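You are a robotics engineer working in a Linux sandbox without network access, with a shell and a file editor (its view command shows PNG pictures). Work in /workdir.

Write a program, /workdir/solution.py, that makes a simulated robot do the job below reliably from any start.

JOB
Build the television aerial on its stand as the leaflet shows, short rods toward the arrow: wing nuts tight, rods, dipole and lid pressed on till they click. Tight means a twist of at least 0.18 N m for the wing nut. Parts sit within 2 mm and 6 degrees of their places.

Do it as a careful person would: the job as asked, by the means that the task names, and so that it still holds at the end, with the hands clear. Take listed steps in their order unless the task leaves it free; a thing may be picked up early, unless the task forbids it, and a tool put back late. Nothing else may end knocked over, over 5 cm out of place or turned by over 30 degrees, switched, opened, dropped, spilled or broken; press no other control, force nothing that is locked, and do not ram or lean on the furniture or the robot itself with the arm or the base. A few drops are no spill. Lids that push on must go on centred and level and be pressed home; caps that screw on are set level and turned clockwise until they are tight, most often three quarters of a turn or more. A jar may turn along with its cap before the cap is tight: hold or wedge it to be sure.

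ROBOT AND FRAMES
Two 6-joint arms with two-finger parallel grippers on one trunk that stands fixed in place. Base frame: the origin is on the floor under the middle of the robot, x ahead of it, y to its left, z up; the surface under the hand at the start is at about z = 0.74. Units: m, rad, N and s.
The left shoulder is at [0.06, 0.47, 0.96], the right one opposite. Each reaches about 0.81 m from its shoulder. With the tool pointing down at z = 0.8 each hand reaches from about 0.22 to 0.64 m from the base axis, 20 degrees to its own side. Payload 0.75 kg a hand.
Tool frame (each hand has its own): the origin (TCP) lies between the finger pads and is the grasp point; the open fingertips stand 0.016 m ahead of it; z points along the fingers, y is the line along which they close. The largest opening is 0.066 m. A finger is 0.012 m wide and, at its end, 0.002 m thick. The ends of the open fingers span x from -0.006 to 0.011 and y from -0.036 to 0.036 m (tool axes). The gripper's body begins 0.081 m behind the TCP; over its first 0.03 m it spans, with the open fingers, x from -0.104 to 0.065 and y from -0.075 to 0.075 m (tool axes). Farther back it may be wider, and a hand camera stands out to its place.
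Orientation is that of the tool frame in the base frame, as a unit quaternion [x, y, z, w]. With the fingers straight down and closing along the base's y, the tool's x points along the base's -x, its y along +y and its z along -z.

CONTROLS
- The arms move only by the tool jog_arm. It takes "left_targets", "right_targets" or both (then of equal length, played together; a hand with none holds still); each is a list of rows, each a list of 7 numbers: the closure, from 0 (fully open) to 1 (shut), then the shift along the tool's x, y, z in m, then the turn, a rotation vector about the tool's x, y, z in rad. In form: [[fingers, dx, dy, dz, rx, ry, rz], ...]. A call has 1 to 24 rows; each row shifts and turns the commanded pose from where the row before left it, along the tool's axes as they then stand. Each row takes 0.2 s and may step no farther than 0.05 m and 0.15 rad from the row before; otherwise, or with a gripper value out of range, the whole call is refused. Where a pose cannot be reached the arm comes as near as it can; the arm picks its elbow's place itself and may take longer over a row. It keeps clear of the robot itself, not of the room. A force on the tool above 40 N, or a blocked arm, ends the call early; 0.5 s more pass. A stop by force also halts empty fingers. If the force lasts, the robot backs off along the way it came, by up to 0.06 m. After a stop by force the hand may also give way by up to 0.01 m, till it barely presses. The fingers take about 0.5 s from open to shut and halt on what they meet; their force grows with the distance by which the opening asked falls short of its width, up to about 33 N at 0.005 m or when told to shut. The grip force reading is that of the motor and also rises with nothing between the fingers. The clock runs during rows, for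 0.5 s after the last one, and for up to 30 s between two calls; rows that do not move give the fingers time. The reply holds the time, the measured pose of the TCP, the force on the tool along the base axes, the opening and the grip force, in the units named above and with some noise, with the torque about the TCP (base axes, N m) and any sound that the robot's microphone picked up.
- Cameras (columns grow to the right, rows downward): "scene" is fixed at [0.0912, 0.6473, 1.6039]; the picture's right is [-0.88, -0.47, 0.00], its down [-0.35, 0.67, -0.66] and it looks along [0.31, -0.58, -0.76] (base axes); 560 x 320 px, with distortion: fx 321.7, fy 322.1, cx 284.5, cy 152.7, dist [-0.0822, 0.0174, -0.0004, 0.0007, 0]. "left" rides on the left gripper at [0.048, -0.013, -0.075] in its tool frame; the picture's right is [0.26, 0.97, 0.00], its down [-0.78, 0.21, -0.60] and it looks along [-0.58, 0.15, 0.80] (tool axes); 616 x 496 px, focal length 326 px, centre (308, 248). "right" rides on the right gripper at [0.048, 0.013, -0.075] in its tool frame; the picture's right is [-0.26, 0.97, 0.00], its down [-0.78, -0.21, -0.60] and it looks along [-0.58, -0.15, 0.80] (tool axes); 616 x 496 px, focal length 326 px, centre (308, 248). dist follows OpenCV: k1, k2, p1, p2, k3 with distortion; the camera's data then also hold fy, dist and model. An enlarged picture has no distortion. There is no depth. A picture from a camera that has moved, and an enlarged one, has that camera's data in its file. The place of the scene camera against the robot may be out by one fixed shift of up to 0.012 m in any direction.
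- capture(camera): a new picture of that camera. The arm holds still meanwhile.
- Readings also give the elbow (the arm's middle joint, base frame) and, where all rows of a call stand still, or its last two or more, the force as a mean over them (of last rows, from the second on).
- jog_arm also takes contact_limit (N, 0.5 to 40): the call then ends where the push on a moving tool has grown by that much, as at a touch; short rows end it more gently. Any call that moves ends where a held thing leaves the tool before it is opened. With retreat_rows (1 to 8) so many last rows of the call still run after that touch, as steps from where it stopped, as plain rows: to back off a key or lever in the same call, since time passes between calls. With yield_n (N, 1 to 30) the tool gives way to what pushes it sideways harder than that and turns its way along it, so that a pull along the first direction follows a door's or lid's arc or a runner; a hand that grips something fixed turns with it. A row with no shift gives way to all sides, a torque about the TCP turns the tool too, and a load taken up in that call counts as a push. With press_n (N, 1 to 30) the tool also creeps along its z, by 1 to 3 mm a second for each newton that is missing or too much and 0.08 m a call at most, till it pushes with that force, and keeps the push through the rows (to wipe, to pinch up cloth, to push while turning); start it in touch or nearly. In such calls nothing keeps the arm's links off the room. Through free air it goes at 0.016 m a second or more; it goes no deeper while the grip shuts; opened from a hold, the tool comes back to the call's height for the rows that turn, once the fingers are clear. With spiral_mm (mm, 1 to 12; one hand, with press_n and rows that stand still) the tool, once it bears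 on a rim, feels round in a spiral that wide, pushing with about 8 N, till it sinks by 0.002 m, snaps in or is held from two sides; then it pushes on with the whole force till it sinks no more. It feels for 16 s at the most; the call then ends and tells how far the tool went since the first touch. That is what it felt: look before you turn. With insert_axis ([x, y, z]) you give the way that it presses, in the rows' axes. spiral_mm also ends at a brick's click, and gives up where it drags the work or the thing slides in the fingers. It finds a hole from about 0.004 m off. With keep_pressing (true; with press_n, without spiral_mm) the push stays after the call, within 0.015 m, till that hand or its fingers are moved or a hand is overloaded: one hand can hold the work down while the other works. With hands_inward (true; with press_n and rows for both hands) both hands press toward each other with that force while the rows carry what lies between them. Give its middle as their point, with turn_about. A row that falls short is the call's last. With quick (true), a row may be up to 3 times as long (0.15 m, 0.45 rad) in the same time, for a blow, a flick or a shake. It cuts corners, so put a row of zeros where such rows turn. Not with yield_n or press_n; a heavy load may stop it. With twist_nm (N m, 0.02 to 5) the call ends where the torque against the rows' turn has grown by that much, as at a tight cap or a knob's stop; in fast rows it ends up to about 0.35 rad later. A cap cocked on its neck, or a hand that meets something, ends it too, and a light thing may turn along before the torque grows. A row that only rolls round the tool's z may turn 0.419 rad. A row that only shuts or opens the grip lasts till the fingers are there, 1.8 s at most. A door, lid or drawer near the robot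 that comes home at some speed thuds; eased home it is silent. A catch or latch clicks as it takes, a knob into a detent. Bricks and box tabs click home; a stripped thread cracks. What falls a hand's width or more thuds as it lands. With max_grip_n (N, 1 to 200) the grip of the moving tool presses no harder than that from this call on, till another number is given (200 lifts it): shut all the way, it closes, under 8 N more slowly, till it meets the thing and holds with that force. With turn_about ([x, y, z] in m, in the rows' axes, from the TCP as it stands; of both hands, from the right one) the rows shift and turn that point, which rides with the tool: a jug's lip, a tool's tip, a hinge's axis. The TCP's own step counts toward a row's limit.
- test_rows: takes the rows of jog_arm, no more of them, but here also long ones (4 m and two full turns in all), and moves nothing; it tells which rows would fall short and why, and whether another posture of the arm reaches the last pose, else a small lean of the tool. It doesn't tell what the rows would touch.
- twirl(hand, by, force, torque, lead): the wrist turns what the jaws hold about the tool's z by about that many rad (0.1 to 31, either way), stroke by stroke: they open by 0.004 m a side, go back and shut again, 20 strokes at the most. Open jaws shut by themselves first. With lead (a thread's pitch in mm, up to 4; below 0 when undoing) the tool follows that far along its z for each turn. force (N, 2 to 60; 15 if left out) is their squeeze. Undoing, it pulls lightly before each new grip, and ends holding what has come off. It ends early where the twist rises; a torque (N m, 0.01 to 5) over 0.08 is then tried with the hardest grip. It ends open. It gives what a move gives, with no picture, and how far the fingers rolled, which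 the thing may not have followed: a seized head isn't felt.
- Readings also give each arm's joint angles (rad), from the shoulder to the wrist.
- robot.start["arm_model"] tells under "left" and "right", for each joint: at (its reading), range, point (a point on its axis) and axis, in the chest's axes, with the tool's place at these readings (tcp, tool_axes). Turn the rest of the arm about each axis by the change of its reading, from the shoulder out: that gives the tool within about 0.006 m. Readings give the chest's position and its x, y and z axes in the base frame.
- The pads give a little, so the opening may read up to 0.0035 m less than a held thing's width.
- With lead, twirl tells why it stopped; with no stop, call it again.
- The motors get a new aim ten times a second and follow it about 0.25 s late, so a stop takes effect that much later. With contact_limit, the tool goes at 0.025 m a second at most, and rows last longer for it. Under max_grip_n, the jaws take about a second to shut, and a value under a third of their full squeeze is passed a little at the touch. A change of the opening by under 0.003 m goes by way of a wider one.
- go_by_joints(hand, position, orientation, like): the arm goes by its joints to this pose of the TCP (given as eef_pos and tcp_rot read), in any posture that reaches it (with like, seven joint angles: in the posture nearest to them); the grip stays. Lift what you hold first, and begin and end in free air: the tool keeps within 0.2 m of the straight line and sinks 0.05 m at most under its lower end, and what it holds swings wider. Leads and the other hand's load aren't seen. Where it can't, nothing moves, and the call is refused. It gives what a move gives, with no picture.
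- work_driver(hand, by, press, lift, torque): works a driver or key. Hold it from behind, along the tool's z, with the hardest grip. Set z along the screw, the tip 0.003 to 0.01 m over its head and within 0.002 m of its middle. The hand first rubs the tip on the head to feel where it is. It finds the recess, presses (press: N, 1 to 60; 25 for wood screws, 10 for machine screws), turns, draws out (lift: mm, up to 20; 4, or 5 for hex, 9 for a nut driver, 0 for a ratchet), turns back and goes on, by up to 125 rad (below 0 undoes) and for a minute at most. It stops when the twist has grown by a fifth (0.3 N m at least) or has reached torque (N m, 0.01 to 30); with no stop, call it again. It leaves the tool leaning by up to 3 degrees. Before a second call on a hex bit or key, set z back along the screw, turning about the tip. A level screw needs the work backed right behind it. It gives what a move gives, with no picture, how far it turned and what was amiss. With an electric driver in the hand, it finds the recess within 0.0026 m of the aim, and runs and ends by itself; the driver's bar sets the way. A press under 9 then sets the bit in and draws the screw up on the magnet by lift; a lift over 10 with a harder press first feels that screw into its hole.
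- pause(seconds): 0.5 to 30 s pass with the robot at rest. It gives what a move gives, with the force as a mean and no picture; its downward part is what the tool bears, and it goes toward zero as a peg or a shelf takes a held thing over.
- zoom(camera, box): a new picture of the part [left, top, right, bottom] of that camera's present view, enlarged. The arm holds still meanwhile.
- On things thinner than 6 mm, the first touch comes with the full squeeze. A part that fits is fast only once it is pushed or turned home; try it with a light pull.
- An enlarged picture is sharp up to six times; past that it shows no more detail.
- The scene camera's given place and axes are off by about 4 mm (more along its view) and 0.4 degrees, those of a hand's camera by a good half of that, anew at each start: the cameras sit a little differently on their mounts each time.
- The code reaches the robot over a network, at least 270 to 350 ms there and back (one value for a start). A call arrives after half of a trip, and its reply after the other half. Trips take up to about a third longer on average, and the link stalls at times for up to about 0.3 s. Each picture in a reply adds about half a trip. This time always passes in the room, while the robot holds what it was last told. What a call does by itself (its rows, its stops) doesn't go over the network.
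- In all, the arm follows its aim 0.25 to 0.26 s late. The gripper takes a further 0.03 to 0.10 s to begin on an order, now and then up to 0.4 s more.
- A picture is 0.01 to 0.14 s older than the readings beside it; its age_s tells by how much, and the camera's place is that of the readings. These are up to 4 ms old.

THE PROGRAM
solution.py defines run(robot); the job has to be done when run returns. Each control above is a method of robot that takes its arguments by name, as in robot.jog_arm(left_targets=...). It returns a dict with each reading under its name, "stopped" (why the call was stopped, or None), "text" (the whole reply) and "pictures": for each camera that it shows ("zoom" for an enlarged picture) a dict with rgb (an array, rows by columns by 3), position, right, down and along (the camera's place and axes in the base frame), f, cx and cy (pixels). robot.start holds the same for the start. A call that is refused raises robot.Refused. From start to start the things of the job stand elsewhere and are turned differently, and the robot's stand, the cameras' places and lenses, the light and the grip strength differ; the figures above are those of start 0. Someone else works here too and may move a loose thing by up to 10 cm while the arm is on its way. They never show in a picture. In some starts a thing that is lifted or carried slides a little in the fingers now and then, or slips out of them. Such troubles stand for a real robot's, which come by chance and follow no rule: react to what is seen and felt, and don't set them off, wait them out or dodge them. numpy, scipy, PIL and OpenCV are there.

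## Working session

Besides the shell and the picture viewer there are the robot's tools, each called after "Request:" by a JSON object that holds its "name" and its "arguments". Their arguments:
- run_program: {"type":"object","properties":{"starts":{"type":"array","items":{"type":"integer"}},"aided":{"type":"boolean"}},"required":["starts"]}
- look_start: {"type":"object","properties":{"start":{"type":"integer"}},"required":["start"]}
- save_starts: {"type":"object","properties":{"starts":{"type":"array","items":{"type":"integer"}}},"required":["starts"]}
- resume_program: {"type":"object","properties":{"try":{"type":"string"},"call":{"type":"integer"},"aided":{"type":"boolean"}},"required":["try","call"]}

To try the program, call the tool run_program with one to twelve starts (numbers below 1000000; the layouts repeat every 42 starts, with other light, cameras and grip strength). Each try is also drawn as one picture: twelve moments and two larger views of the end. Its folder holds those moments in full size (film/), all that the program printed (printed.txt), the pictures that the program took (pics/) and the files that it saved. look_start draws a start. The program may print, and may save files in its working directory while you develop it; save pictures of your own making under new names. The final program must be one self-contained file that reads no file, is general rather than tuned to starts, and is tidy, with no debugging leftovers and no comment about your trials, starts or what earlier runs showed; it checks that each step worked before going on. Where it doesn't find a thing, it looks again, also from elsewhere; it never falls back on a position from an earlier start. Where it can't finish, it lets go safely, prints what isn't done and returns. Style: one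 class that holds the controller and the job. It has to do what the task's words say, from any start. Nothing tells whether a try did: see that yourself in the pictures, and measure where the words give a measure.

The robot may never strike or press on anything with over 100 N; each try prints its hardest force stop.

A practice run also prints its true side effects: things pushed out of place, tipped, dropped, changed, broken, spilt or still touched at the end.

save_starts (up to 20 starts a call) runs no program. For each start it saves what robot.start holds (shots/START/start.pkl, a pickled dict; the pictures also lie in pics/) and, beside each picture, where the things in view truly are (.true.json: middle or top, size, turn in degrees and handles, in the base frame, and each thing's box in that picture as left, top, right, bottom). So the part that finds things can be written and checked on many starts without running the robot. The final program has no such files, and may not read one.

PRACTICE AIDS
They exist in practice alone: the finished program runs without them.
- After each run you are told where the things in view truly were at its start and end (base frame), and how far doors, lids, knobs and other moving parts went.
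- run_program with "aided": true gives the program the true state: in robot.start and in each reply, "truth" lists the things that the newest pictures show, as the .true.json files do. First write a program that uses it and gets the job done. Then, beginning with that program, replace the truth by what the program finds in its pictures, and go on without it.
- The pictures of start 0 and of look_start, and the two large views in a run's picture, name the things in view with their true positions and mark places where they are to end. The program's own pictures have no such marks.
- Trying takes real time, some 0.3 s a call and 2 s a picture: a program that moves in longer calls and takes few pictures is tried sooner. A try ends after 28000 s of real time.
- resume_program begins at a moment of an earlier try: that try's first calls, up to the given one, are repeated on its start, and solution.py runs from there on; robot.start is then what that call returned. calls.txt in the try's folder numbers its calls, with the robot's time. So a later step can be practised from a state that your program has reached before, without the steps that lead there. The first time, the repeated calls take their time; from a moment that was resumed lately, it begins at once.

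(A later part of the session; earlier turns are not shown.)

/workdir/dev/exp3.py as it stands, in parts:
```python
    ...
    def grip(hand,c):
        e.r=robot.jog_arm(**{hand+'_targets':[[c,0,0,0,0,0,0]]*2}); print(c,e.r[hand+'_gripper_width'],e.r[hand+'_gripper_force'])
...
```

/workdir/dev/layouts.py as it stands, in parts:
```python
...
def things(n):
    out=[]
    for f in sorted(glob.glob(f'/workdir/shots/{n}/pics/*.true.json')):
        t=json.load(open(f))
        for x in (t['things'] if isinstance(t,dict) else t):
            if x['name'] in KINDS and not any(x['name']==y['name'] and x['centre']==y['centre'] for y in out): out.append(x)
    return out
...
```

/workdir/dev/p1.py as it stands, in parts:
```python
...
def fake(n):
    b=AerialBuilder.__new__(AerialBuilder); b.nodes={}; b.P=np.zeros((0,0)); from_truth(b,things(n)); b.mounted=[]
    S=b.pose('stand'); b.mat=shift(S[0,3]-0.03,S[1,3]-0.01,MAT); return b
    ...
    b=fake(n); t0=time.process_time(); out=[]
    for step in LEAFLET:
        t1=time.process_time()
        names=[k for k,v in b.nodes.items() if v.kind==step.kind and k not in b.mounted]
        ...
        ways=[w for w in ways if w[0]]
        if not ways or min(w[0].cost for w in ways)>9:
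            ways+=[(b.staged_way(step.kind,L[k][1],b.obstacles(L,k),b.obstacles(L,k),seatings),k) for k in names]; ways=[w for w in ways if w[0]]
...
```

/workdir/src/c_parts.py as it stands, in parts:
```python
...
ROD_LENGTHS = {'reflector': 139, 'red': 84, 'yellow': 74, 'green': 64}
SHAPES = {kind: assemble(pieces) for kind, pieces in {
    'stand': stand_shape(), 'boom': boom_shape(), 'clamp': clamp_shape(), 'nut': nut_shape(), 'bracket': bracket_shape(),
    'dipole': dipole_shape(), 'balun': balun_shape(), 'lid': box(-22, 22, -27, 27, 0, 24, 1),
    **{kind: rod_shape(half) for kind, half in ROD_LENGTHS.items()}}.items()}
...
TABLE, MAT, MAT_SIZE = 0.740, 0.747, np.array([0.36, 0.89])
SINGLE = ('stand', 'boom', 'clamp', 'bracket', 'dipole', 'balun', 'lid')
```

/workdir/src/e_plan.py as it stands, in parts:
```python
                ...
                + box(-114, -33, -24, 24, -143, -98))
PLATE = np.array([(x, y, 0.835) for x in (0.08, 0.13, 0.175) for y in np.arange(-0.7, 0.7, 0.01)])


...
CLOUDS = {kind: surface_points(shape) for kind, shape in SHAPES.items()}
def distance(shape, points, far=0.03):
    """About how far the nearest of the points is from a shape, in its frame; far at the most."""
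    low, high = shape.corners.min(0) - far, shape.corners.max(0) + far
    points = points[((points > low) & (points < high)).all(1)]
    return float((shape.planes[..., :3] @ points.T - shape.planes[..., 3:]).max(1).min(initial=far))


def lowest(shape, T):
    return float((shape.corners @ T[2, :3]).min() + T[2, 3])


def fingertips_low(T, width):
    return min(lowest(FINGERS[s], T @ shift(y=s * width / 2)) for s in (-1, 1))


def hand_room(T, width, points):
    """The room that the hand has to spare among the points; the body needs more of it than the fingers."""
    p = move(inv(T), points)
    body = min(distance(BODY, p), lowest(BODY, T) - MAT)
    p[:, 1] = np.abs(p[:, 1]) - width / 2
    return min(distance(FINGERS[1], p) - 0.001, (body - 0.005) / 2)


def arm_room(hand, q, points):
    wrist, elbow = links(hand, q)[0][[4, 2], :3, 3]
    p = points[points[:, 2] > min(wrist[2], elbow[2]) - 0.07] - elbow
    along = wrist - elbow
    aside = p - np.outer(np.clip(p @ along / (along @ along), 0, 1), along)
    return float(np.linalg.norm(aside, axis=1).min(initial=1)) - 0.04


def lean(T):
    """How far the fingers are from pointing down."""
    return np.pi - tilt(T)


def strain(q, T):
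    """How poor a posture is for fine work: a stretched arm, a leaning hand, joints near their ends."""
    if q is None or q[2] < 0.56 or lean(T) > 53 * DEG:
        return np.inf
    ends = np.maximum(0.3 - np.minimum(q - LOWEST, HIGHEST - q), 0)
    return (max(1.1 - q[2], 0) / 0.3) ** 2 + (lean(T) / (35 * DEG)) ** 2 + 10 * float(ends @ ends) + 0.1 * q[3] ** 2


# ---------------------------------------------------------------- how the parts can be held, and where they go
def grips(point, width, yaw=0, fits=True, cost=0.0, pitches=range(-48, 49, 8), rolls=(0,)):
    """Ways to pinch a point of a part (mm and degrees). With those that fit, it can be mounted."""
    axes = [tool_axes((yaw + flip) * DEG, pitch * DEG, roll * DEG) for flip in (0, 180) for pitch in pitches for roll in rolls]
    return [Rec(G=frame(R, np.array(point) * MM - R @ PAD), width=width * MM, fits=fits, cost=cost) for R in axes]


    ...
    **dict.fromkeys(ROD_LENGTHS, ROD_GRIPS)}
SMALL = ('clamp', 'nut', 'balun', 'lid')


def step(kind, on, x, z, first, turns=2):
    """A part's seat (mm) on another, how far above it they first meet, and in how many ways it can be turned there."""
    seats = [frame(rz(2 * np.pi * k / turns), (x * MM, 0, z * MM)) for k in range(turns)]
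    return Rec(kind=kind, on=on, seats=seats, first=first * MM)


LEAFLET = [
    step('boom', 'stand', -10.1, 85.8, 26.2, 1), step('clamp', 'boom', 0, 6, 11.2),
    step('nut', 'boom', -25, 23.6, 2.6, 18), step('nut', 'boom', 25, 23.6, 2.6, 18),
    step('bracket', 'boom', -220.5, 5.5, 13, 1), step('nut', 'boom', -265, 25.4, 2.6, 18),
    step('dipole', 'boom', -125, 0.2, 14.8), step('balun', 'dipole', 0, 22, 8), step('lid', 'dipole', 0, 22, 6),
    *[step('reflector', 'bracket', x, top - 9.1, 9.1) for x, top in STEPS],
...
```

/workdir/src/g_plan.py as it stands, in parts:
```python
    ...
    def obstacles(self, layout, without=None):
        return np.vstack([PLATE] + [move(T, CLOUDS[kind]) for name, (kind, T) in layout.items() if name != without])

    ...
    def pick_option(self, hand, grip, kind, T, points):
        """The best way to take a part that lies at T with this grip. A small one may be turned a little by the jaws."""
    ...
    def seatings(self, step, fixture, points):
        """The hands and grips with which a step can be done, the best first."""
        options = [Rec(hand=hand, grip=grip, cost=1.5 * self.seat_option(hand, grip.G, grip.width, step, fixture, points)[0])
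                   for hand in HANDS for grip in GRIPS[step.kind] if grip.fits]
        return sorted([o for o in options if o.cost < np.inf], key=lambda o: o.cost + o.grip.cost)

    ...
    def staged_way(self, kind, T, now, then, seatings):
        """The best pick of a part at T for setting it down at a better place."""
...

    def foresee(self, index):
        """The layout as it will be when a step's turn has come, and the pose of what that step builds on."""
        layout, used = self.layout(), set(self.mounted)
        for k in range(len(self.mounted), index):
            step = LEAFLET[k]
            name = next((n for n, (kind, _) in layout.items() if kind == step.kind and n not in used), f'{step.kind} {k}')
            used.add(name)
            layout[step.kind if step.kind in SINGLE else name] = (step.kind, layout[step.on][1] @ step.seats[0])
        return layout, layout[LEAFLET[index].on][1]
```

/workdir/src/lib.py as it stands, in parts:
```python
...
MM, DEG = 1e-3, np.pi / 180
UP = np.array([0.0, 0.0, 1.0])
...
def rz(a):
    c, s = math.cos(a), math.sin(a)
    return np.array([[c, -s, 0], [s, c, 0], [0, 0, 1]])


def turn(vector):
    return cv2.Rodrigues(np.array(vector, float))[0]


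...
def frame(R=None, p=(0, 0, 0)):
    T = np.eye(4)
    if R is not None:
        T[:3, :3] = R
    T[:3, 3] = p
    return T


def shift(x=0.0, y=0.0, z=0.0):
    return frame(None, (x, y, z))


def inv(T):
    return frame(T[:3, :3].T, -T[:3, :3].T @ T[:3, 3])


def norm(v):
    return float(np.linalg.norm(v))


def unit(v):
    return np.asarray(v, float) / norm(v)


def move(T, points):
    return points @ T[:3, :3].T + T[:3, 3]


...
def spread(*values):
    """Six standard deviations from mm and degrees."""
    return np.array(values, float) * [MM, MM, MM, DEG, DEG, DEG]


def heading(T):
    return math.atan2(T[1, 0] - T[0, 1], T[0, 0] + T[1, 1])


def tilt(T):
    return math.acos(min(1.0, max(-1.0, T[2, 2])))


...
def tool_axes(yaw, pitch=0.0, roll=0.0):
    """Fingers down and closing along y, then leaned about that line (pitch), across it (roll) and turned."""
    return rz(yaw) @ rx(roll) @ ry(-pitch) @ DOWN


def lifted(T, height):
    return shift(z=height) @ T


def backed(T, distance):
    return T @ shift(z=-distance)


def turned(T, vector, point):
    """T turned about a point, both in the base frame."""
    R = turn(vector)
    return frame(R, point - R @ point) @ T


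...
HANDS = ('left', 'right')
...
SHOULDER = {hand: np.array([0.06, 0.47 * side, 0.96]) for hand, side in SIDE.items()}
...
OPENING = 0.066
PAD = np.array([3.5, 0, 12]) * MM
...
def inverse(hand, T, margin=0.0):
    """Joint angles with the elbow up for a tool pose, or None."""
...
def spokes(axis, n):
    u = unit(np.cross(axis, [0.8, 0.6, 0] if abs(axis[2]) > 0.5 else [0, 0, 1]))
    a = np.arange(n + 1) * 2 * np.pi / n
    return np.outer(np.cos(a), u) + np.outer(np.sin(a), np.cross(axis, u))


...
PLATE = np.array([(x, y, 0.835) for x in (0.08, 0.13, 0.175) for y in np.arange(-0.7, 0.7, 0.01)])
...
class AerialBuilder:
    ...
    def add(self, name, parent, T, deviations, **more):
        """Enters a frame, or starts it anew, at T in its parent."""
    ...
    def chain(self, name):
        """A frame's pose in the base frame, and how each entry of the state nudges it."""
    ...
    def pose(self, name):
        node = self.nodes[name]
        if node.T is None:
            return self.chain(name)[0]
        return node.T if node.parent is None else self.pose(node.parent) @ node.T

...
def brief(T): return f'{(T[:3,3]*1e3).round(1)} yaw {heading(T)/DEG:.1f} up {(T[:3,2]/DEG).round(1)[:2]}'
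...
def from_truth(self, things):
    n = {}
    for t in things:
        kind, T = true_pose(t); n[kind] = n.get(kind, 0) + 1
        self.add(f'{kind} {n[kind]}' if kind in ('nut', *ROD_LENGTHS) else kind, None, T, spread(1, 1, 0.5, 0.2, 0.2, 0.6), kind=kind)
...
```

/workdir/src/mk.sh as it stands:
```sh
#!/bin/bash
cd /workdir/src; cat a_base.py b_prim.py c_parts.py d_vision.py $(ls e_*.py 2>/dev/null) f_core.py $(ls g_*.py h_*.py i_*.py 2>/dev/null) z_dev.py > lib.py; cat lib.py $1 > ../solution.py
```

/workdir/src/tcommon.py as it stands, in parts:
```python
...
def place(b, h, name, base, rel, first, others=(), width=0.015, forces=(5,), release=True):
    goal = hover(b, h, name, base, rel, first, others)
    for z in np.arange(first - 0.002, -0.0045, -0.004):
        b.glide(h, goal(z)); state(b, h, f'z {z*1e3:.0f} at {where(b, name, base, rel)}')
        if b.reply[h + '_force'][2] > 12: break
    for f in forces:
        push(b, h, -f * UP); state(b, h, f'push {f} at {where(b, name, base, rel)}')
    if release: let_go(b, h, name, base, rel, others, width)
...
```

```bash
cd /workdir; python - <<'E'
import re
s=open('dev/p1.py').read()
s=s.replace("if not ways or min(w[0].cost for w in ways)>9:","if seatings and (not ways or min(w[0].cost for w in ways)>9):")
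open('dev/p1.py','w').write(s)
E
export OMP_NUM_THREADS=1 OPENBLAS_NUM_THREADS=1; (timeout 500 python dev/p1.py 0 1 2 3 4 5 6 7  > tmp/p1a.txt 2>&1 & timeout 500 python dev/p1.py 8 9 14 15 16 17 18 19 > tmp/p1b.txt 2>&1; wait); cat tmp/p1a.txt tmp/p1b.txt | sed 's/ | yell -.*//'
```

```text
0 15s boom r 2.8 | clam NONE(r1.6) | nut l 4.8 | nut l 8.0 | brac l 0.1 | nut l 0.0 | dipole NOSEAT | balu rS 4.7 | lid rS 8.7[3s] | refl l 2.5 | refl l 2.5 | refl l 3.1 | red r 6.1 | red r 1.1 | yell r 0.1
1 22s boom l 4.2 | clam NONE(l1.6)[4s] | nut l 5.3 | nut NONE(l1.3) | brac l 0.1 | nut NONE(l0.0) | dipo rS 5.7 | balu NONE(l0.5) | lid rS 8.8 | refl l 2.5 | refl l 2.0 | refl l 3.3 | red rS 3.9 | red r 1.7 | yell r 0.5
2 20s boom l 0.0 | clam l 0.0 | nut l 0.0 | nut l 2.7 | brac l 0.1 | nut l 3.1 | dipo l 1.1 | balu l 3.2 | lid rS 9.0 | refl l 2.5 | refl l 2.0 | refl l 3.3 | red rS 3.1[3s] | red r 8.4 | yell r 2.3
3 26s boom l 1.1 | clam l 0.8 | nut l 4.0 | nut lS 6.8[9s] | brac l 0.1 | nut NONE(l0.0) | dipo rS 3.9 | balu rS 3.5 | lid rS 7.2 | refl l 2.5 | refl l 2.0 | refl l 3.3 | red r 7.3 | red r 2.0 | yell r 0.1
4 15s boom l 1.4 | clam NONE(l0.7) | nut l 0.5 | nut l 3.2 | brac l 0.1 | nut -(l0.0) | dipo rS 4.3 | balu rS 3.3 | lid NONE(l0.0) | refl l 2.5 | refl l 2.0 | refl l 1.2 | red rS 3.4 | red r 4.0 | yell r 1.8 | yell r 0.7 | gree -(r0.1) | gree -(r0.0)
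5 20s boom l 1.1 | clam l 7.4 | nut l 0.4 | nut l 2.7 | brac l 0.1 | nut l 4.0 | dipo rS 3.9 | balu rS 6.5 | lid rS 3.7 | refl l 2.5 | refl l 2.5 | refl l 3.3 | red r 6.8 | red r 0.7 | yell r 0.1
6 17s boom l 0.9 | clam NONE(l0.5) | nut l 2.1 | nut l 5.5 | brac l 0.1 | nut l 3.3 | dipo rS 4.2 | balu rS 3.3 | lid NONE(l0.0) | refl l 2.5 | refl l 2.5 | refl l 2.7 | red rS 3.4[3s] | red r 4.0 | yell r 2.0
7 17s boom l 1.0 | clam l 0.9 | nut l 0.3 | nut l 0.8 | brac l 0.1 | nut l 0.0 | dipo rS 4.2 | balu rS 3.4 | lid rS 4.4 | refl l 2.5 | refl l 3.3 | refl NONE(l0.0) | red rS 3.4[3s] | red r 4.0 | yell r 2.2
8 16s boom l 1.4 | clam NONE(l0.7) | nut l 0.5 | nut l 3.8 | brac l 0.1 | nut -(l0.0) | dipo rS 4.3 | balu NONE(l0.0) | lid rS 6.9 | refl l 2.5 | refl l 2.5 | refl l 3.3 | red rS 3.4[3s] | red r 3.6 | yell r 1.8 | yell r 0.5 | gree -(r0.1) | gree -(r0.0)
9 21s boom l 1.1 | clam l 4.4 | nut l 0.9 | nut l 1.7 | brac l 0.1 | nut l 2.1 | dipo rS 3.9 | balu rS 3.8 | lid rS 3.7 | refl l 2.5 | refl l 2.5 | refl l 3.3 | red rS 3.2[3s] | red r 0.6 | yell r 0.1
14 20s boom r 2.7 | clam NONE(r1.6)[3s] | nut l 3.8 | nut NONE(r0.7) | brac l 0.1 | nut NONE(l0.0) | dipole NOSEAT | balu NONE(l1.3) | lid rS 12.4[5s] | refl l 2.5 | refl l 2.2 | refl l 3.2 | red r 5.1 | red r 1.1 | yell r 0.1
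15 17s boom r 2.0 | clam l 4.1 | nut l 1.2 | nut l 6.0 | brac l 0.1 | nut -(l0.0) | dipole NOSEAT | balu rS 4.3 | lid rS 9.3[3s] | refl l 2.5 | refl l 2.0 | refl l 0.1 | red rS 3.8 | red r 0.5 | yell r 0.0 | yell r 0.0 | gree -(r0.0) | gree -(r0.0)
16 16s boom r 1.4 | clam NONE(r0.8) | nut l 3.9 | nut lS 3.8 | brac l 0.1 | nut lS 6.9 | dipole NOSEAT | balu -(l1.9) | lid rS 14.6[4s] | refl l 2.5 | refl l 2.6 | refl l 1.9 | red r 3.2 | red r 0.1 | yell r 0.0 | yell r 1.0 | gree -(r0.0) | gree -(r0.0)
17 27s boom l 0.0 | clam l 0.0 | nut l 0.0 | nut lS 3.6[7s] | brac l 0.1 | nut l 2.9 | dipo l 1.1 | balu rS 4.2 | lid rS 8.0 | refl l 2.5 | refl l 2.0 | refl NONE(l0.0) | red rS 3.1[3s] | red r 4.1 | yell r 2.3
18 20s boom l 4.2 | clam l 3.5 | nut l 1.2 | nut l 4.0 | brac l 0.1 | nut NONE(l0.0) | dipo rS 5.7 | balu rS 4.3 | lid rS 8.1 | refl l 2.5 | refl l 2.5 | refl l 3.3 | red rS 3.9 | red r 1.7 | yell r 0.5
19 20s boom l 1.4 | clam l 1.1 | nut l 2.8 | nut l 5.1 | brac l 0.1 | nut NONE(l0.0)[3s] | dipo l 3.0 | balu rS 5.0 | lid rS 7.3 | refl l 2.5 | refl l 2.5 | refl l 3.3 | red rS 3.4 | red r 5.3 | yell r 1.8
```

```bash
cd /workdir; python - <<'E'
s=open('src/e_plan.py').read()
a=s.index('def grips('); b=s.index("SMALL = (")
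s=s[:a]+'''def grips(point, width, yaw=0, fits=True, cost=0.0, pitches=range(-48, 49, 8), rolls=(0,), depth=5.0):
    """Ways to pinch a point of a part (mm and degrees), the fingertips at most depth below it. With those that fit, it can be mounted."""
    found = []
    for flip, pitch, roll in itertools.product((0, 180), pitches, rolls):
        R = tool_axes((yaw + flip) * DEG, pitch * DEG, roll * DEG)
        G = frame(R, np.array(point) * MM - R @ PAD)
        too_deep = (point[2] - depth) * MM - fingertips_low(G, width * MM) if fits else 0
        found.append(Rec(G=lifted(G, max(too_deep, 0)), width=width * MM, fits=fits, cost=cost))
    return found


ALL_ROUND = range(-180, 180, 15)
ROD_GRIPS = grips((0, 0, 18.5), 14, 90, depth=7) + [grip for y in (-24, 24) for grip in (
    grips((0, y, 16), 9.7, 90, cost=2.0, pitches=range(-32, 33, 16), rolls=(-15, 0, 15), depth=8)
    + grips((0, y, 16), 9.7, 90, False, 0.5, pitches=(-24, 0, 24), rolls=[r for r in ALL_ROUND if abs(r) > 15]))]
GRIPS = {
    'boom': grips((8, 0, 8.5), 15, depth=6),
    'clamp': grips((0, 0, 7.5), 22) + grips((-22, 0, 7.5), 22, fits=False, cost=0.5) + grips((22, 0, 7.5), 22, fits=False, cost=0.5),
    'nut': grips((0, 0, 5), 14.5, depth=3.8) + grips((0, 0, 12), 32, 90, False, 0.5, ALL_ROUND),
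    'bracket': grips((-4.5, 0, 21), 14.8) + grips((19.5, 0, 53), 14.8, cost=0.7),
    'dipole': grips((0, 0, 20), 44.6, 90, depth=3.5) + grips((0, 0, 20), 54, cost=0.5, depth=3.7),
    'balun': grips((0, 0, 15), 16, 90, depth=6) + grips((0, 0, 15), 21.2, depth=6),
    'lid': grips((0, 0, 14), 44, 90, depth=7) + grips((0, 0, 14), 54, cost=0.5, depth=7),
    **dict.fromkeys(ROD_LENGTHS, ROD_GRIPS)}
'''+s[b:]
open('src/e_plan.py','w').write(s)
s=open('src/g_plan.py').read()
a=s.index('    def foresee(')
s=s[:a]+'''    def foresee(self, index, name):
        """The obstacles as they will be when a step's turn has come for a part, and the pose of what it goes on."""
        layout, used = self.layout(), {name, *self.mounted}
        del layout[name]
        for k in range(len(self.mounted), index):
            step = LEAFLET[k]
            other = next((n for n, (kind, _) in layout.items() if kind == step.kind and n not in used), k)
            used.add(other)
            layout[other] = (step.kind, layout[step.on][1] @ step.seats[0])
        return self.obstacles(layout), layout[LEAFLET[index].on][1]

    def easiest_pick(self, kind, T, points):
        options = [self.pick_option(hand, grip, kind, T, points) for hand in HANDS for grip in GRIPS[kind] if lean(grip.G) < 61 * DEG]
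        return min((o.cost for o in options if o), default=np.inf)

    def clearing(self, name):
        """How to move a part aside now, if the growing aerial would make it hard to reach."""
        kind, T = self.nodes[name].kind, self.pose(name)
        index = max(k for k, step in enumerate(LEAFLET) if step.kind == kind)
        then, fixture = self.foresee(index, name)
        later = self.easiest_pick(kind, T, then)
        if later < 3:
            return None
        now = self.obstacles(self.layout(), name)
        if self.easiest_pick(kind, T, now) > later - 1:
            return None
        return self.staged_way(kind, T, now, then, self.seatings(LEAFLET[index], fixture, then))
'''
open('src/g_plan.py','w').write(s)
s=open('dev/p1.py').read()
s=s.replace("    for step in LEAFLET:\n","""    for k in list(b.nodes):
        if k not in ('stand','boom'):
            t1=time.process_time(); w=b.clearing(k)
            if w: b.nodes[k].T=w.stage; out.append(f'PRE {k} {w.hand[0]} {w.cost:.1f} {w.stage[:2,3].round(2)}[{time.process_time()-t1:.0f}s]')
    for step in LEAFLET:
""")
open('dev/p1.py','w').write(s)
E
./src/mk.sh t9.py
export OMP_NUM_THREADS=1 OPENBLAS_NUM_THREADS=1; (timeout 560 python dev/p1.py 0 1 2 3 4 5 6 7 8 9 > tmp/p1a.txt 2>&1 & timeout 560 python dev/p1.py 10 11 12 13 14 15 16 17 18 19 > tmp/p1b.txt 2>&1; wait); cat tmp/p1a.txt tmp/p1b.txt | sed 's/ | red.*//'
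```

```text
0 39s PRE nut 1 l 7.4 [0.4  0.06][7s] | PRE nut 2 l 4.6 [0.33 0.34][7s] | boom r 2.8 | clam NONE(r1.6) | nut l 1.8 | nut r 1.4 | brac l 0.1 | nut l 0.0 | dipo rS 8.8 | balu rS 4.7 | lid rS 8.7[4s] | refl l 2.5 | refl l 2.5 | refl l 3.1
1 66s PRE clamp l 6.7 [0.4  0.08][12s] | PRE balun r 12.5 [0.4  0.03][3s] | PRE nut 1 l 4.9 [0.45 0.31][9s] | PRE nut 3 l 6.5 [0.38 0.13][8s] | boom l 4.2 | clam l 2.7 | nut l 1.2 | nut l 3.4 | brac l 0.1 | nut NONE(l0.0) | dipo l 7.5 | balu l 0.8 | lid rS 8.8 | refl l 2.5 | refl l 2.0 | refl l 3.3
2 41s boom l 0.0 | clam l 0.0 | nut l 0.0 | nut l 2.7 | brac l 0.1 | nut l 3.1 | dipo l 1.1 | balu l 3.2 | lid rS 9.0 | refl l 2.5 | refl l 2.0 | refl l 3.3
3 47s PRE nut 3 r 11.8 [0.33 0.16][5s] | boom l 1.1 | clam l 0.8 | nut l 3.9[3s] | nut l 4.0 | brac l 0.1 | nut lS 5.6[4s] | dipo l 5.4 | balu rS 3.5 | lid rS 7.2 | refl l 2.5 | refl l 2.0 | refl l 3.3
4 26s PRE clamp l 7.3 [0.58 0.36][4s] | boom l 1.4 | clam l 1.3 | nut l 0.5 | nut l 3.2 | brac l 0.1 | nut -(l0.0) | dipo l 5.3 | balu rS 3.3 | lid NONE(l0.0) | refl l 2.5 | refl l 2.0 | refl l 1.2
5 34s PRE clamp l 5.6 [0.36 0.11][7s] | boom l 1.1 | clam l 0.8 | nut l 0.4 | nut l 2.7 | brac l 0.1 | nut l 4.0 | dipo l 5.3 | balu rS 6.5 | lid rS 3.7 | refl l 2.5 | refl l 2.5 | refl l 3.3
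6 35s PRE nut 1 l 3.1 [0.4  0.17][4s] | boom l 0.9 | clam NONE(l0.5) | nut l 0.2 | nut l 2.4 | brac l 0.1 | nut l 5.5 | dipo l 5.3 | balu rS 3.3 | lid NONE(l0.0) | refl l 2.5 | refl l 2.5 | refl l 2.7
7 37s boom l 1.0 | clam l 0.9 | nut l 0.3 | nut l 0.8 | brac l 0.1 | nut l 0.1 | dipo l 5.3 | balu rS 3.4 | lid rS 4.4 | refl l 2.5 | refl l 3.3 | refl NONE(l0.0)
8 22s boom l 1.4 | clam NONE(l0.8) | nut l 0.5 | nut l 3.8 | brac l 0.1 | nut -(l0.0) | dipo l 5.3 | balu NONE(l0.0) | lid rS 6.9 | refl l 2.5 | refl l 2.5 | refl l 3.3
9 30s boom l 1.1 | clam l 4.4 | nut l 0.9 | nut l 1.7 | brac l 0.1 | nut l 2.1 | dipo l 5.3 | balu rS 3.8 | lid rS 3.7 | refl l 2.5 | refl l 2.5 | refl l 3.3
10 32s PRE clamp l 10.1 [0.4  0.11][5s] | boom l 4.2 | clam l 2.5 | nut l 1.2 | nut l 2.9 | brac l 0.1 | nut l 2.7 | dipo l 6.6 | balu rS 4.2 | lid rS 6.2 | refl l 2.5 | refl l 2.5 | refl l 3.3
11 47s PRE nut 2 l 3.0 [0.55 0.36][6s] | boom l 0.0 | clam l 0.0 | nut l 0.0 | nut l 1.0 | brac l 0.1 | nut lS 8.2 | dipo l 1.1 | balu l 6.6 | lid NONE(l0.0) | refl l 2.5 | refl l 2.0 | refl l 3.3
12 47s PRE balun r 3.2 [ 0.31 -0.35][4s] | PRE lid r 4.0 [ 0.54 -0.27][7s] | boom l 0.5 | clam l 0.7 | nut l 0.8 | nut l 1.2 | brac lS 3.9 | nut lS 5.2 | dipo r 1.1 | balu r 0.1 | lid r 1.0 | refl lS 5.6[5s] | refl lS 5.0 | refl lS 3.0
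13 30s PRE clamp l 6.1 [0.35 0.19][3s] | boom l 0.0 | clam l 0.0 | nut l 0.0 | nut l 0.7 | brac l 0.1 | nut l 3.2 | dipo l 0.9 | balu l 2.5 | lid rS 3.7 | refl l 2.5 | refl l 2.0 | refl l 2.0
14 45s PRE clamp l 6.9 [0.4  0.03][8s] | PRE nut 1 l 4.6 [0.38 0.36][1s] | PRE nut 3 l 6.6 [0.33 0.36][6s] | boom r 2.7 | clam r 2.5 | nut l 2.1 | nut l 3.6 | brac l 0.1 | nut l 1.0 | dipo rS 8.9 | balu NONE(l1.3) | lid rS 12.4[4s] | refl l 2.5 | refl l 2.2 | refl l 3.2
15 30s PRE nut 2 l 3.3 [0.38 0.08][3s] | boom r 2.0 | clam l 4.1 | nut l 1.2 | nut r 1.2 | brac l 0.1 | nut -(l0.0) | dipo l 8.6 | balu rS 4.3 | lid rS 9.3[3s] | refl l 2.5 | refl l 2.0 | refl l 0.1
16 38s PRE clamp l 9.0 [ 0.4  -0.02][5s] | boom r 1.4 | clam r 1.1 | nut l 3.9 | nut lS 3.8 | brac l 0.1 | nut lS 6.9 | dipo rS 8.8 | balu -(l1.9) | lid rS 14.6[5s] | refl l 2.5 | refl l 2.6 | refl l 1.9
17 40s PRE reflector 3 l 3.4 [0.4  0.48][5s] | boom l 0.0 | clam l 0.0 | nut l 0.0 | nut lS 3.6[7s] | brac l 0.1 | nut l 2.9 | dipo l 1.1 | balu rS 4.2 | lid rS 8.0 | refl l 2.5 | refl l 2.0 | refl l 0.0
18 36s PRE nut 3 l 4.7 [0.33 0.41][9s] | boom l 4.2 | clam l 3.3 | nut l 1.2 | nut l 2.4 | brac l 0.1 | nut l 0.0 | dipo l 6.6 | balu rS 4.3 | lid rS 8.1 | refl l 2.5 | refl l 2.5 | refl l 3.3
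19 43s PRE nut 1 l 3.1 [0.4  0.13][9s] | PRE nut 3 l 5.4 [0.4  0.18][12s] | boom l 1.4 | clam l 1.1 | nut l 0.5 | nut l 1.2 | brac l 0.1 | nut l 2.8 | dipo l 3.0 | balu rS 5.0 | lid rS 7.3 | refl l 2.5 | refl l 2.5 | refl l 3.3
```

```bash
cd /workdir; cat > dev/p2.py <<'E'
exec(open('/workdir/dev/p1.py').read().split("for n in map")[0])
for n,k in [(0,'clamp'),(6,'clamp'),(8,'clamp'),(4,'lid'),(6,'lid'),(11,'lid'),(8,'balun'),(14,'balun'),(1,'nut 2'),(7,'reflector 1'),(7,'reflector 2'),(7,'reflector 3')]:
    b=fake(n); L=b.layout(); kind,T=L[k]
    print(n,k,brief(T),[f'{h} {norm(T[:2,3]-SHOULDER[h][:2]):.3f} dir {np.degrees(np.arctan2(*(T[:2,3]-SHOULDER[h][:2])[::-1])):.0f}' for h in HANDS],'stand',b.pose('stand')[:2,3].round(3),'now %.1f'%b.easiest_pick(kind,T,b.obstacles(L,k)),'alone %.1f'%b.easiest_pick(kind,T,PLATE),
      'only stand %.1f'%b.easiest_pick(kind,T,b.obstacles({'s':L['stand']})))
E
python dev/p2.py
```

```text
0 clamp [596. -14. 747.] yaw 66.0 up [0. 0.] ['left 0.722 dir -42', 'right 0.704 dir 40'] stand [ 0.51 -0.03] now inf alone 2.5 only stand inf
6 clamp [627. 104. 747.] yaw -110.0 up [0. 0.] ['left 0.675 dir -33', 'right 0.807 dir 45'] stand [0.51 0.07] now inf alone inf only stand inf
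8 clamp [629. 149. 747.] yaw -119.0 up [0. 0.] ['left 0.653 dir -29', 'right 0.841 dir 47'] stand [0.51 0.07] now inf alone inf only stand inf
4 lid [615. -47. 747.] yaw -155.0 up [0. 0.] ['left 0.758 dir -43', 'right 0.698 dir 37'] stand [0.51 0.07] now 2.5 alone 2.5 only stand 2.5
6 lid [ 546. -142.  747.] yaw 129.0 up [0. 0.] ['left 0.781 dir -52', 'right 0.586 dir 34'] stand [0.51 0.07] now 0.2 alone 0.2 only stand 0.2
11 lid [549. -70. 747.] yaw 41.0 up [0. 0.] ['left 0.729 dir -48', 'right 0.632 dir 39'] stand [0.46 0.12] now 1.0 alone 1.0 only stand 1.0
8 balun [592.  25. 747.] yaw -115.0 up [0. 0.] ['left 0.694 dir -40', 'right 0.727 dir 43'] stand [0.51 0.07] now inf alone 1.9 only stand inf
14 balun [596. -48. 747.] yaw 79.0 up [0. 0.] ['left 0.745 dir -44', 'right 0.682 dir 38'] stand [ 0.51 -0.04] now inf alone 2.8 only stand inf
1 nut 2 [592.   43.  746.5] yaw -69.0 up [0. 0.] ['left 0.682 dir -39', 'right 0.739 dir 44'] stand [0.51 0.01] now inf alone 2.3 only stand inf
7 reflector 1 [495.  485.  746.5] yaw -90.0 up [0. 0.] ['left 0.435 dir 2', 'right 1.049 dir 66'] stand [0.51 0.08] now 0.0 alone 0.0 only stand 0.0
7 reflector 2 [599.  207.  746.5] yaw -175.0 up [0. 0.] ['left 0.600 dir -26', 'right 0.865 dir 51'] stand [0.51 0.08] now 0.7 alone 0.7 only stand 0.7
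7 reflector 3 [495.  391.  746.5] yaw -90.0 up [0. 0.] ['left 0.442 dir -10', 'right 0.965 dir 63'] stand [0.51 0.08] now 0.0 alone 0.0 only stand 0.0
```

```bash
cd /workdir; cat > src/g_plan.py <<'E'

    # ---- planning
    def layout(self):
        """Each part's kind and pose."""
        return {name: (node.kind, self.pose(name)) for name, node in self.nodes.items() if node.kind}

    def obstacles(self, layout, without=None):
        return np.vstack([ROBOT] + [move(T, CLOUDS[kind]) for name, (kind, T) in layout.items() if name != without])

    def foresee(self, index, name):
        """The obstacles as they will be when a step's turn has come for a part, and the pose of what it goes on."""
        layout, used = self.layout(), {name, *self.mounted}
        del layout[name]
        for k in range(len(self.mounted), index):
            step = LEAFLET[k]
            other = step.kind if step.kind in SINGLE else k
            if other != name:
                layout[other] = (step.kind, layout[step.on][1] @ step.seats[0])
        return self.obstacles(layout), layout[LEAFLET[index].on][1]

    def seatings(self, step, fixture, points):
        """The hands and grips with which a step can be done, the best first."""
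        options = [Rec(hand=hand, grip=grip, cost=1.5 * seat_option(hand, grip.G, grip.width, step, fixture, points)[0])
                   for hand in HANDS for grip in GRIPS[step.kind] if grip.fits]
        return sorted([o for o in options if o.cost < np.inf], key=lambda o: o.cost + o.grip.cost)

    def free_spots(self, points):
        """Places on the mat, each with its distance to the nearest thing that stands there or hangs over it."""
        spots = move(self.mat, np.array([(x, y, 0) for x in np.arange(-0.15, 0.16, 0.025) for y in np.arange(-0.4, 0.41, 0.025)]))
        clear = cKDTree(points[:, :2]).query(spots[:, :2])[0]
        return spots[clear > 0.022], clear[clear > 0.022]

    def on_mat(self, kind, T):
        """Whether a part at T has its foot on the mat and keeps off the leaflet behind it."""
        corners = move(inv(self.mat) @ T, SHAPES[kind].corners)
        foot = corners[corners[:, 2] < corners[:, 2].min() + 0.002]
        return (np.abs(foot[:, :2]) < MAT_SIZE / 2 - 0.015).all() and np.abs(corners[:, 0]).max() < MAT_SIZE[0] / 2 + 0.01

    def staging(self, kind, hand, G, width, now, then, seatings):
        """Where to set a held part down so that it is easy to take up again, if possible straight for its step.

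        now and then are the obstacles at the two times."""
        held, lands = righting(kind, G)
        spots, clear = self.free_spots(np.vstack([now, then]))
        stretch = {h: (np.maximum(np.linalg.norm(spots[:, :2] - SHOULDER[h][:2], axis=1) - 0.5, 0) / 0.06) ** 2 for h in HANDS}
        anyhow = [Rec(hand=hand, grip=grip, cost=5.0) for grip in GRIPS[kind] if abs(lean(lands @ grip.G)) < 25 * DEG][:12]
        for takers in ([seatings[:12]] if seatings and tilt(lands) < 0.1 else []) + [anyhow]:
            rank = stretch[hand] + np.min([stretch[s.hand] for s in takers[:6]], 0) + np.maximum(0.06 - clear, 0) / 0.02
            found = []
            for k in np.argsort(rank)[:70]:
                near = [p[np.abs(p - spots[k]).max(1) < 0.32] for p in (now, then)]
                stages = [frame(rz(a), spots[k]) for a in heading(self.mat) + np.arange(12) * 30 * DEG]
                stages = [S for S in stages if self.on_mat(kind, S @ lands)]
                rough = [effort(hand, S @ held @ G) + min(s.cost + effort(s.hand, S @ lands @ s.grip.G) for s in takers) for S in stages]
                for cost, S in sorted(zip(rough, stages), key=lambda item: item[0])[:5]:
                    room = min(distance(SHAPES[kind], move(inv(S @ lands), p)) for p in near) if cost < np.inf else 0
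                    cost = posture_cost(hand, S @ held @ G, width + 0.008, near[0]) if room > 0.012 else np.inf
                    way = direct_way(kind, S @ lands, near[1], takers) if cost < np.inf else None
                    if way:
                        found.append(Rec(cost=cost + way.cost + (0.03 - room) / 0.01 + 0.3 * rank[k], T=S @ held, lands=S @ lands))
                        break
                if len(found) == 4:
                    break
            if found:
                return min(found, key=lambda o: o.cost)
        return None

    def staged_way(self, kind, T, now, then, seatings):
        """The best pick of a part at T for setting it down at a better place."""
        picks, found = list(transfer_picks(kind, T, now)), []
        picks = picks or list(transfer_picks(kind, T, now, skewed=True))
        for option in picks:
            held, lands = righting(kind, option.G)
            option.cost += 8 * tilt(lands) + 3 * tilt(inv(lands) @ held) + lean(held @ option.G)
        for option in sorted(picks, key=lambda o: o.cost)[:6]:
            stage = self.staging(kind, option.hand, option.G, option.grip.width, now, then, seatings)
            if stage:
                found.append(Rec(**{**vars(option), 'cost': option.cost + stage.cost + 3, 'stage': stage}))
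            if len(found) == 2:
                break
        return min(found, key=lambda o: o.cost, default=None)

    def best_way(self, step):
        """The part to take next for a step, and how: straight to its seat, or to a better place first."""
        layout = self.layout()
        names = [name for name, (kind, _) in layout.items() if kind == step.kind and name not in self.mounted]
        points = {name: self.obstacles(layout, name) for name in names}
        seatings = self.seatings(step, layout[step.on][1], points[names[0]] if len(names) == 1 else self.obstacles(layout))
        ways = {name: direct_way(step.kind, layout[name][1], points[name], seatings) for name in names}
        for name in sorted(names, key=lambda n: tilt(layout[n][1])):
            if min(way.cost if way else np.inf for way in ways.values()) > seatings[0].cost + 7 + 3 * self.transfers:
                staged = self.staged_way(step.kind, layout[name][1], points[name], points[name], seatings)
                ways[name] = min(filter(None, (ways[name], staged)), key=lambda way: way.cost, default=None)
        return min(((name, way) for name, way in ways.items() if way), key=lambda item: item[1].cost, default=(None, None))

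    def clearing(self, name, taken):
        """How to move a part aside now, if it will be hard to reach once the part that is to be taken has been mounted."""
        step, layout = LEAFLET[len(self.mounted)], self.layout()
        kind, T = layout[name]
        after = {**layout, taken: (step.kind, layout[step.on][1] @ step.seats[0])}
        if distance(SHAPES[step.kind], move(inv(after[taken][1]) @ T, CLOUDS[kind]), 0.2) >= 0.2:
            return None
        later = easiest_pick(kind, T, self.obstacles(after, name))
        now = self.obstacles(layout, name)
        if later < 3 or easiest_pick(kind, T, now) > min(later - 1, 20):
            return None
        index = max(k for k, s in enumerate(LEAFLET) if s.kind == kind)
        then, fixture = self.foresee(index, name)
        return self.staged_way(kind, T, now, then, self.seatings(LEAFLET[index], fixture, then))
E
python - <<'E'
s=open('/workdir/src/e_plan.py').read()
s=s.replace('''PLATE = np.array([(x, y, 0.835) for x in (0.08, 0.13, 0.175) for y in np.arange(-0.7, 0.7, 0.01)])
''','''ROBOT = np.array([(x, y, 0.835) for x in (0.08, 0.13, 0.175) for y in np.arange(-0.7, 0.7, 0.01)]
                 + [(0.06 + 0.07 * np.cos(a), y + 0.07 * np.sin(a), z) for y in (-0.47, 0.47)
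                    for a in np.arange(-2, 2.1, 0.25) for z in np.arange(0.85, 1.0, 0.015)])
''')
a=s.index("def step(")
s=s[:a]+'''def resting(kind, R):
    """The pose into which a part falls when it is let go on a level surface (z = 0), turned by R."""
    corners = SHAPES[kind].corners - np.array(MIDDLES[kind]) * MM
    tips = spokes(UP, 16)[:16]
    for size in (0.05, 0.01, 0.002):
        ways = np.array([np.eye(3)] + [turn(size * axis) for axis in tips])
        while k := np.argmax((ways[:, 2] @ R @ corners.T).min(1) - 1e-7 * (np.arange(17) > 0)):
            R = ways[k] @ R
    return grounded(kind, R)


def grounded(kind, R):
    return lifted(frame(R), -lowest(SHAPES[kind], frame(R)))


def righting(kind, G):
    """The most upright pose in which a part held so can be set down (on z = 0), and the pose into which it then falls."""
    excess = lean(G) - 46 * DEG
    if excess < 2.5 * DEG:
        return grounded(kind, np.eye(3)), grounded(kind, np.eye(3))
    R = turn(excess * unit(np.cross(G[:3, 2], -UP) + [1e-6, 0, 0]))
    return grounded(kind, R), resting(kind, R)


'''+s[a:]
s=s.replace("SMALL = (","""MIDDLES = {'boom': (13, 0, 7.5), 'clamp': (0, 0, 7.5), 'nut': (0, 0, 7), 'bracket': (8, 0, 34), 'dipole': (0, 0, 18), 'balun': (0, 0, 7),
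           'lid': (0, 0, 15), **dict.fromkeys(ROD_LENGTHS, (0, 0, 15))}
SMALL = (""")
s+='''

def effort(hand, T):
    return strain(inverse(hand, T, 0.04), T)


def posture_cost(hand, T, width, points, rise=0.008):
    """How hard it is to work with the tool at T, to come to it along the fingers and to rise from it."""
    cost = effort(hand, T)
    if cost == np.inf or inverse(hand, lifted(T, rise), 0.02) is None or inverse(hand, backed(T, 0.05), 0.02) is None:
        return np.inf
    near = points[np.abs(points - backed(T, 0.06)[:3, 3]).max(1) < 0.17]
    room = np.inf
    for U in (T, backed(T, 0.02), backed(T, 0.045), lifted(T, rise)):
        room = min(room, hand_room(U, width, near))
        if room < 0:
            return np.inf
    if arm_room(hand, inverse(hand, T), points) < 0.005:
        return np.inf
    return cost + 2 * max(1 - room / 0.003, 0)


def pick_option(hand, grip, kind, T, points, twists=(0,)):
    """The best way to take a part that lies at T with this grip, or with the jaws twisted against it."""
    plain, best = T @ grip.G, None
    if lean(plain) > 53 * DEG or norm(plain[:2, 3] - SHOULDER[hand][:2]) > 0.76:
        return None
    floor, own = max(lowest(SHAPES[kind], T), TABLE), move(T, CLOUDS[kind])
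    for twist in twists:
        cost = grip.cost + abs(twist) / 12
        tool = turned(plain, twist * DEG * UP, move(plain, PAD))
        if cost + effort(hand, tool) >= (best.cost if best else np.inf):
            continue
        p = move(inv(tool), own)
        between = np.abs(p[(np.abs(p[:, 0] - PAD[0]) < 0.007) & (np.abs(p[:, 2] - 0.008) < 0.008), 1])
        width = max(grip.width, 2 * between.max(initial=0)) if twist else grip.width
        for gap, more in ((0.007, 0), (0.011, 0.2), (0.004, 0.8)):
            opening = min(width + 2 * gap, OPENING)
            higher = max(floor + 0.0012 - fingertips_low(tool, opening), 0)
            total = cost + more + posture_cost(hand, lifted(tool, higher), opening, np.vstack([points, own])) if higher < 0.003 else np.inf
            if total < (best.cost if best else np.inf):
                best = Rec(cost=total, hand=hand, grip=grip, G=inv(T) @ lifted(tool, higher), opening=opening, twist=twist, stage=None)
                break
    return best


def transfer_picks(kind, T, points, skewed=False):
    """All the ways to take a part that lies at T; the skewed ones twist the jaws against a small part."""
    twists = (12, -12, 24, -24, 36, -36, 48, -48) if skewed else (0,)
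    if kind in SMALL or not skewed:
        for grip in sorted(GRIPS[kind], key=lambda grip: lean(T @ grip.G)):
            yield from filter(None, (pick_option(hand, grip, kind, T, points, twists) for hand in HANDS))


def easiest_pick(kind, T, points):
    """The cost of the easiest way to take a part, or of the first that is easy enough."""
    least = np.inf
    for option in itertools.chain(transfer_picks(kind, T, points), transfer_picks(kind, T, points, True)):
        least = min(least, option.cost)
        if least < 2:
            break
    return least


def seat_option(hand, G, width, step, fixture, points):
    """The cost and the seat that suit a part held so best."""
    ranked = sorted((effort(hand, fixture @ seat @ G), k) for k, seat in enumerate(step.seats))
    costs = [(posture_cost(hand, fixture @ step.seats[k] @ G, width + 0.007, points, step.first + 0.008), k)
             for cost, k in ranked[:4] if cost < np.inf]
    cost, k = min(costs, default=(np.inf, 0))
    return cost, step.seats[k]


def direct_way(kind, T, points, seatings):
    """The best pick of a part at T after which it can be mounted at once."""
    best = None
    for seating in seatings:
        if best and seating.cost + seating.grip.cost >= best.cost:
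            break
        option = pick_option(seating.hand, seating.grip, kind, T, points, (0, 10, -10) if kind in SMALL else (0,))
        if option and (best is None or option.cost + seating.cost < best.cost):
            best = option
            best.cost += seating.cost
    return best
'''
open('/workdir/src/e_plan.py','w').write(s)
E
cat > dev/p1.py <<'E'
import sys
exec(open('/workdir/dev/layouts.py').read().split("if __name__")[0])
def fake(n):
    b=AerialBuilder.__new__(AerialBuilder); b.nodes={}; b.P=np.zeros((0,0)); from_truth(b,things(n)); b.mounted=[]
    S=b.pose('stand'); b.mat=shift(S[0,3]-0.03,S[1,3]-0.01,MAT); return b
for n in map(int,sys.argv[1:]):
    b=fake(n); t0=time.process_time(); out=[]
    for step in LEAFLET:
        t1=time.process_time(); b.transfers=0
        if not [k for k,v in b.nodes.items() if v.kind==step.kind and k not in b.mounted]:
            k=step.kind if step.kind in SINGLE else f'{step.kind} x{len(b.mounted)}'
        else:
            for tries in range(4):
                k,w=b.best_way(step)
                if not w:
                    out.append(f'{step.kind} NONE'); k=[k for k,v in b.nodes.items() if v.kind==step.kind and k not in b.mounted][0]; break
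                if w.stage is None:
                    moved=False
                    for o in list(b.nodes):
                        if o not in b.mounted and o not in ('stand',k):
                            c=b.clearing(o,k)
                            if c: b.nodes[o].T=c.stage.lands; out.append(f'PRE {o} {c.hand[0]}{c.twist or ""} {c.cost:.0f}'); moved=True
                    out.append(f'{step.kind[:4]} {w.hand[0]} {w.cost:.1f}'); break
                b.nodes[k].T=w.stage.lands; b.transfers+=1; out.append(f'({w.hand[0]}{w.twist or ""} {w.cost:.0f})')
        if time.process_time()-t1>8: out[-1]+=f'[{time.process_time()-t1:.0f}s]'
        b.add(k,None,b.pose(step.on)@step.seats[0],spread(1,1,1,1,1,1),kind=step.kind); b.mounted.append(k)
    print(n,f'{time.process_time()-t0:.0f}s',' '.join(out),flush=True)
E
./src/mk.sh t9.py
export OMP_NUM_THREADS=1 OPENBLAS_NUM_THREADS=1; (timeout 560 python dev/p1.py 0 1 2 3 4 5 6 7 8 9 > tmp/p1a.txt 2>&1 & timeout 560 python dev/p1.py 10 11 12 13 14 15 16 17 18 19 > tmp/p1b.txt 2>&1; wait); cat tmp/p1a.txt tmp/p1b.txt
```

```text
0 24s PRE nut 1 l12 8 boom r 2.8 clamp NONE nut l 1.8 nut r 3.3 PRE nut 2 l 4 brac l 0.1 nut l 0.0 (r 9) dipo l 5.3 (r 5) balu l 1.4 (r 9) lid l 3.8 refl l 2.5 refl l 2.5 refl l 2.9 red r 6.1 red r 1.1 yell r 0.1
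1 40s PRE clamp l 7 PRE balun r24 13 PRE nut 1 l 5 PRE nut 3 l 7 PRE lid r 8 boom l 4.2[24s] clam l 2.5 nut l 1.2 nut l 3.5 brac l 0.1 nut NONE dipo l 7.5 balu l 1.1 (r 5) lid l 1.1 refl l 2.5 refl l 2.0 refl l 3.3 (r 4) red l 0.6 red r 1.7 yell r 0.5
2 34s PRE lid r 12 boom l 0.0 clam l 0.0 nut l 0.0 nut l 3.3 brac l 0.1 nut l 2.3 dipo l 1.1 balu l 3.2 (r 4) lid l 0.5 refl l 2.5 refl l 2.0 refl l 3.3 (r 3) red l 0.0 (r 6) red l 0.5 yell r 2.3
3 36s PRE nut 3 r 12 PRE lid r 10 boom l 1.1[11s] clam l 0.8 nut l 4.1 nut l 5.9 brac l 0.1 (l 4) nut l 0.0 dipo l 5.4 (r 4) balu l 0.0 (r 4) lid l 0.5 refl l 2.5 refl l 2.0 refl l 3.3 (r 5) red l 0.1 red r 0.6 yell r 0.1
4 18s PRE clamp l 8 PRE lid r 13 boom l 1.4 clam l 1.3 nut l 0.5 nut l 3.2 brac l 0.1 dipo l 5.3 (r 3) balu l 0.0 (r 4) lid l 0.5 refl l 2.5 refl l 2.0 refl l 1.2 (r 3) red l 0.1 red r 4.0 yell r 1.8 yell r 0.7
5 25s PRE clamp l 6 PRE balun r 8 boom l 1.1 clam l 0.8 nut l 0.4 nut l 2.7 brac l 0.1 nut l 5.4 dipo l 5.9 balu l 0.0 (r 4) lid l 0.5 refl l 2.5 refl l 2.5 refl l 3.3 red r 6.8 red r 0.7 yell r 0.1
6 27s PRE clamp l48 14 PRE lid r 8 boom l 0.9 clam l 0.7 nut l 2.1 nut l 5.7 PRE nut 1 l 6 brac l 0.1 nut l 0.0 dipo l 5.3 (r 3) balu l 0.0 (r 4) lid l 0.6 refl l 2.5 refl l 2.5 refl l 2.7 (r 3) red l 0.1 red r 4.0 yell r 2.0
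7 40s boom l 1.0[14s] clam l 0.9 nut l 0.3 nut l 0.8 brac l 0.1 nut l 0.1 dipo l 5.3 (r 3) balu l 0.0 (r 5) lid l 0.5 refl l 2.5 refl l 3.3 reflector NONE (r 3) red l 0.1 red r 4.0 yell r 2.2
8 23s boom l 1.4 (l48 12) clam l 1.1 nut l 0.5 (l 6) nut l 1.2 brac l 0.1 dipo l 5.3 balun NONE (r 8) lid l 0.5 refl l 2.5 refl l 2.5 refl l 3.3 (r 3) red l 0.1 red r 3.6 yell r 1.8 yell r 0.5
9 23s boom l 1.1 clam l 4.4 nut l 0.9 nut l 1.7 brac l 0.1 nut l 2.4 dipo l 5.3 (r 4) balu l 0.0 (r 4) lid l 0.5 refl l 2.5 refl l 2.5 refl l 3.3 (r 3) red l 0.1 red r 0.6 yell r 0.1
10 14s PRE clamp l 11 boom l 4.2 clam l 2.5 nut l 1.2 nut l 2.9 brac l 0.1 nut l 2.7 dipo l 6.6 (r 4) balu l 0.5 (r 7) lid l 1.1 refl l 2.5 refl l 2.5 refl l 3.3 (r 4) red l 0.6 red r 1.6 yell r 0.5
11 39s PRE balun l12 8 PRE lid r 10 boom l 0.0[9s] clam l 0.0 nut l 1.0 (l 6) nut l 0.1 brac l 0.1 (l-12 9) nut l 0.0 dipo l 1.1 balu l 0.5 (r 4) lid l 0.5 refl l 2.5 refl l 2.0 refl l 3.3 (r 3) red l 0.0 red r 4.1 yell r 2.3
12 32s PRE lid r 4 boom l 0.5 clam l 0.7 nut l 0.8 nut l 1.2 (l 4) PRE balun r 3 brac r 0.1 (l 6) nut r 0.0 dipo r 1.1 balu r 0.0 lid r 0.6 (l 6) refl r 2.5 (l 5) refl r 2.0 (l 3) refl r 0.0 red r 0.5 (r 6) red l 0.0 (r 3) yell l 0.0
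13 31s PRE clamp l12 7 boom l 0.0 clam l 0.0 nut l 0.0 nut l 0.7 brac l 0.1 nut l 3.5 dipo l 0.9 balu l 2.5 (r 4) lid l 0.5 refl l 2.5 refl l 2.0 refl l 1.6 (r 3) red l 0.0 red r 4.5 yell r 2.6
14 38s PRE clamp l 7 PRE nut 1 l 5 PRE nut 3 l 8 PRE lid r 8 boom r 2.7[19s] clam r 2.5 nut l 2.1 nut l 4.1 brac l 0.1 nut l 0.7 (r 9) dipo l 5.3 balun NONE (r 9) lid l 5.0 refl l 2.5 refl l 2.2 refl l 2.8 red r 5.1 red r 1.1 yell r 0.1
15 18s boom r 2.0 clam l 4.2 nut l 1.2 (l 6) nut r 0.9 brac l 0.1 dipo l 8.6 (r 4) balu l 1.0 (r 10) lid l 2.2 refl l 2.5 refl l 2.0 refl l 0.1 (r 4) red l 0.6 red r 0.5 yell r 0.0 yell r 0.0
16 23s PRE clamp l 10 PRE lid r 10 boom r 1.4[9s] clam r 1.1 nut l 3.9 (l 4) nut r 0.5 brac l 0.1 (l 7) nut l 0.0 (r 9) dipo l 5.3 (r 9) lid l 5.0 refl l 2.5 refl l 2.6 refl l 1.9 red r 3.2 red r 0.1 yell r 0.0 yell r 1.0
17 31s PRE nut 2 l 3 PRE lid r 8 boom l 0.0[11s] clam l 0.0 nut l 0.0 nut l 0.1 brac l 0.1 (l 4) nut l 0.0 PRE reflector 3 l 3 dipo l 1.1 (r 5) balu l 0.0 (r 4) lid l 0.5 refl l 2.5 refl l 2.0 refl l 2.5 (r 3) red l 0.0 red r 4.1 yell r 2.3
18 20s boom l 4.2 clam l 3.3 nut l 1.2 nut l 4.8 PRE nut 3 l 4 brac l 0.1 nut l 0.0 dipo l 6.6 (r 5) balu l 0.5 (r 9) lid l 1.2 refl l 2.5 refl l 2.5 refl l 3.3 (r 4) red l 0.6 red r 1.7 yell r 0.5
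19 26s PRE nut 1 l 3 PRE nut 3 l 6 boom l 1.4[11s] clam l 1.1 nut l 0.5 nut l 1.2 brac l 0.1 nut l 3.1 dipo l 3.0 (r 5) balu l 0.0 (r 8) lid l 0.5 refl l 2.5 refl l 2.5 refl l 3.3 (r 3) red l 0.1 red r 5.3 yell r 1.8
```

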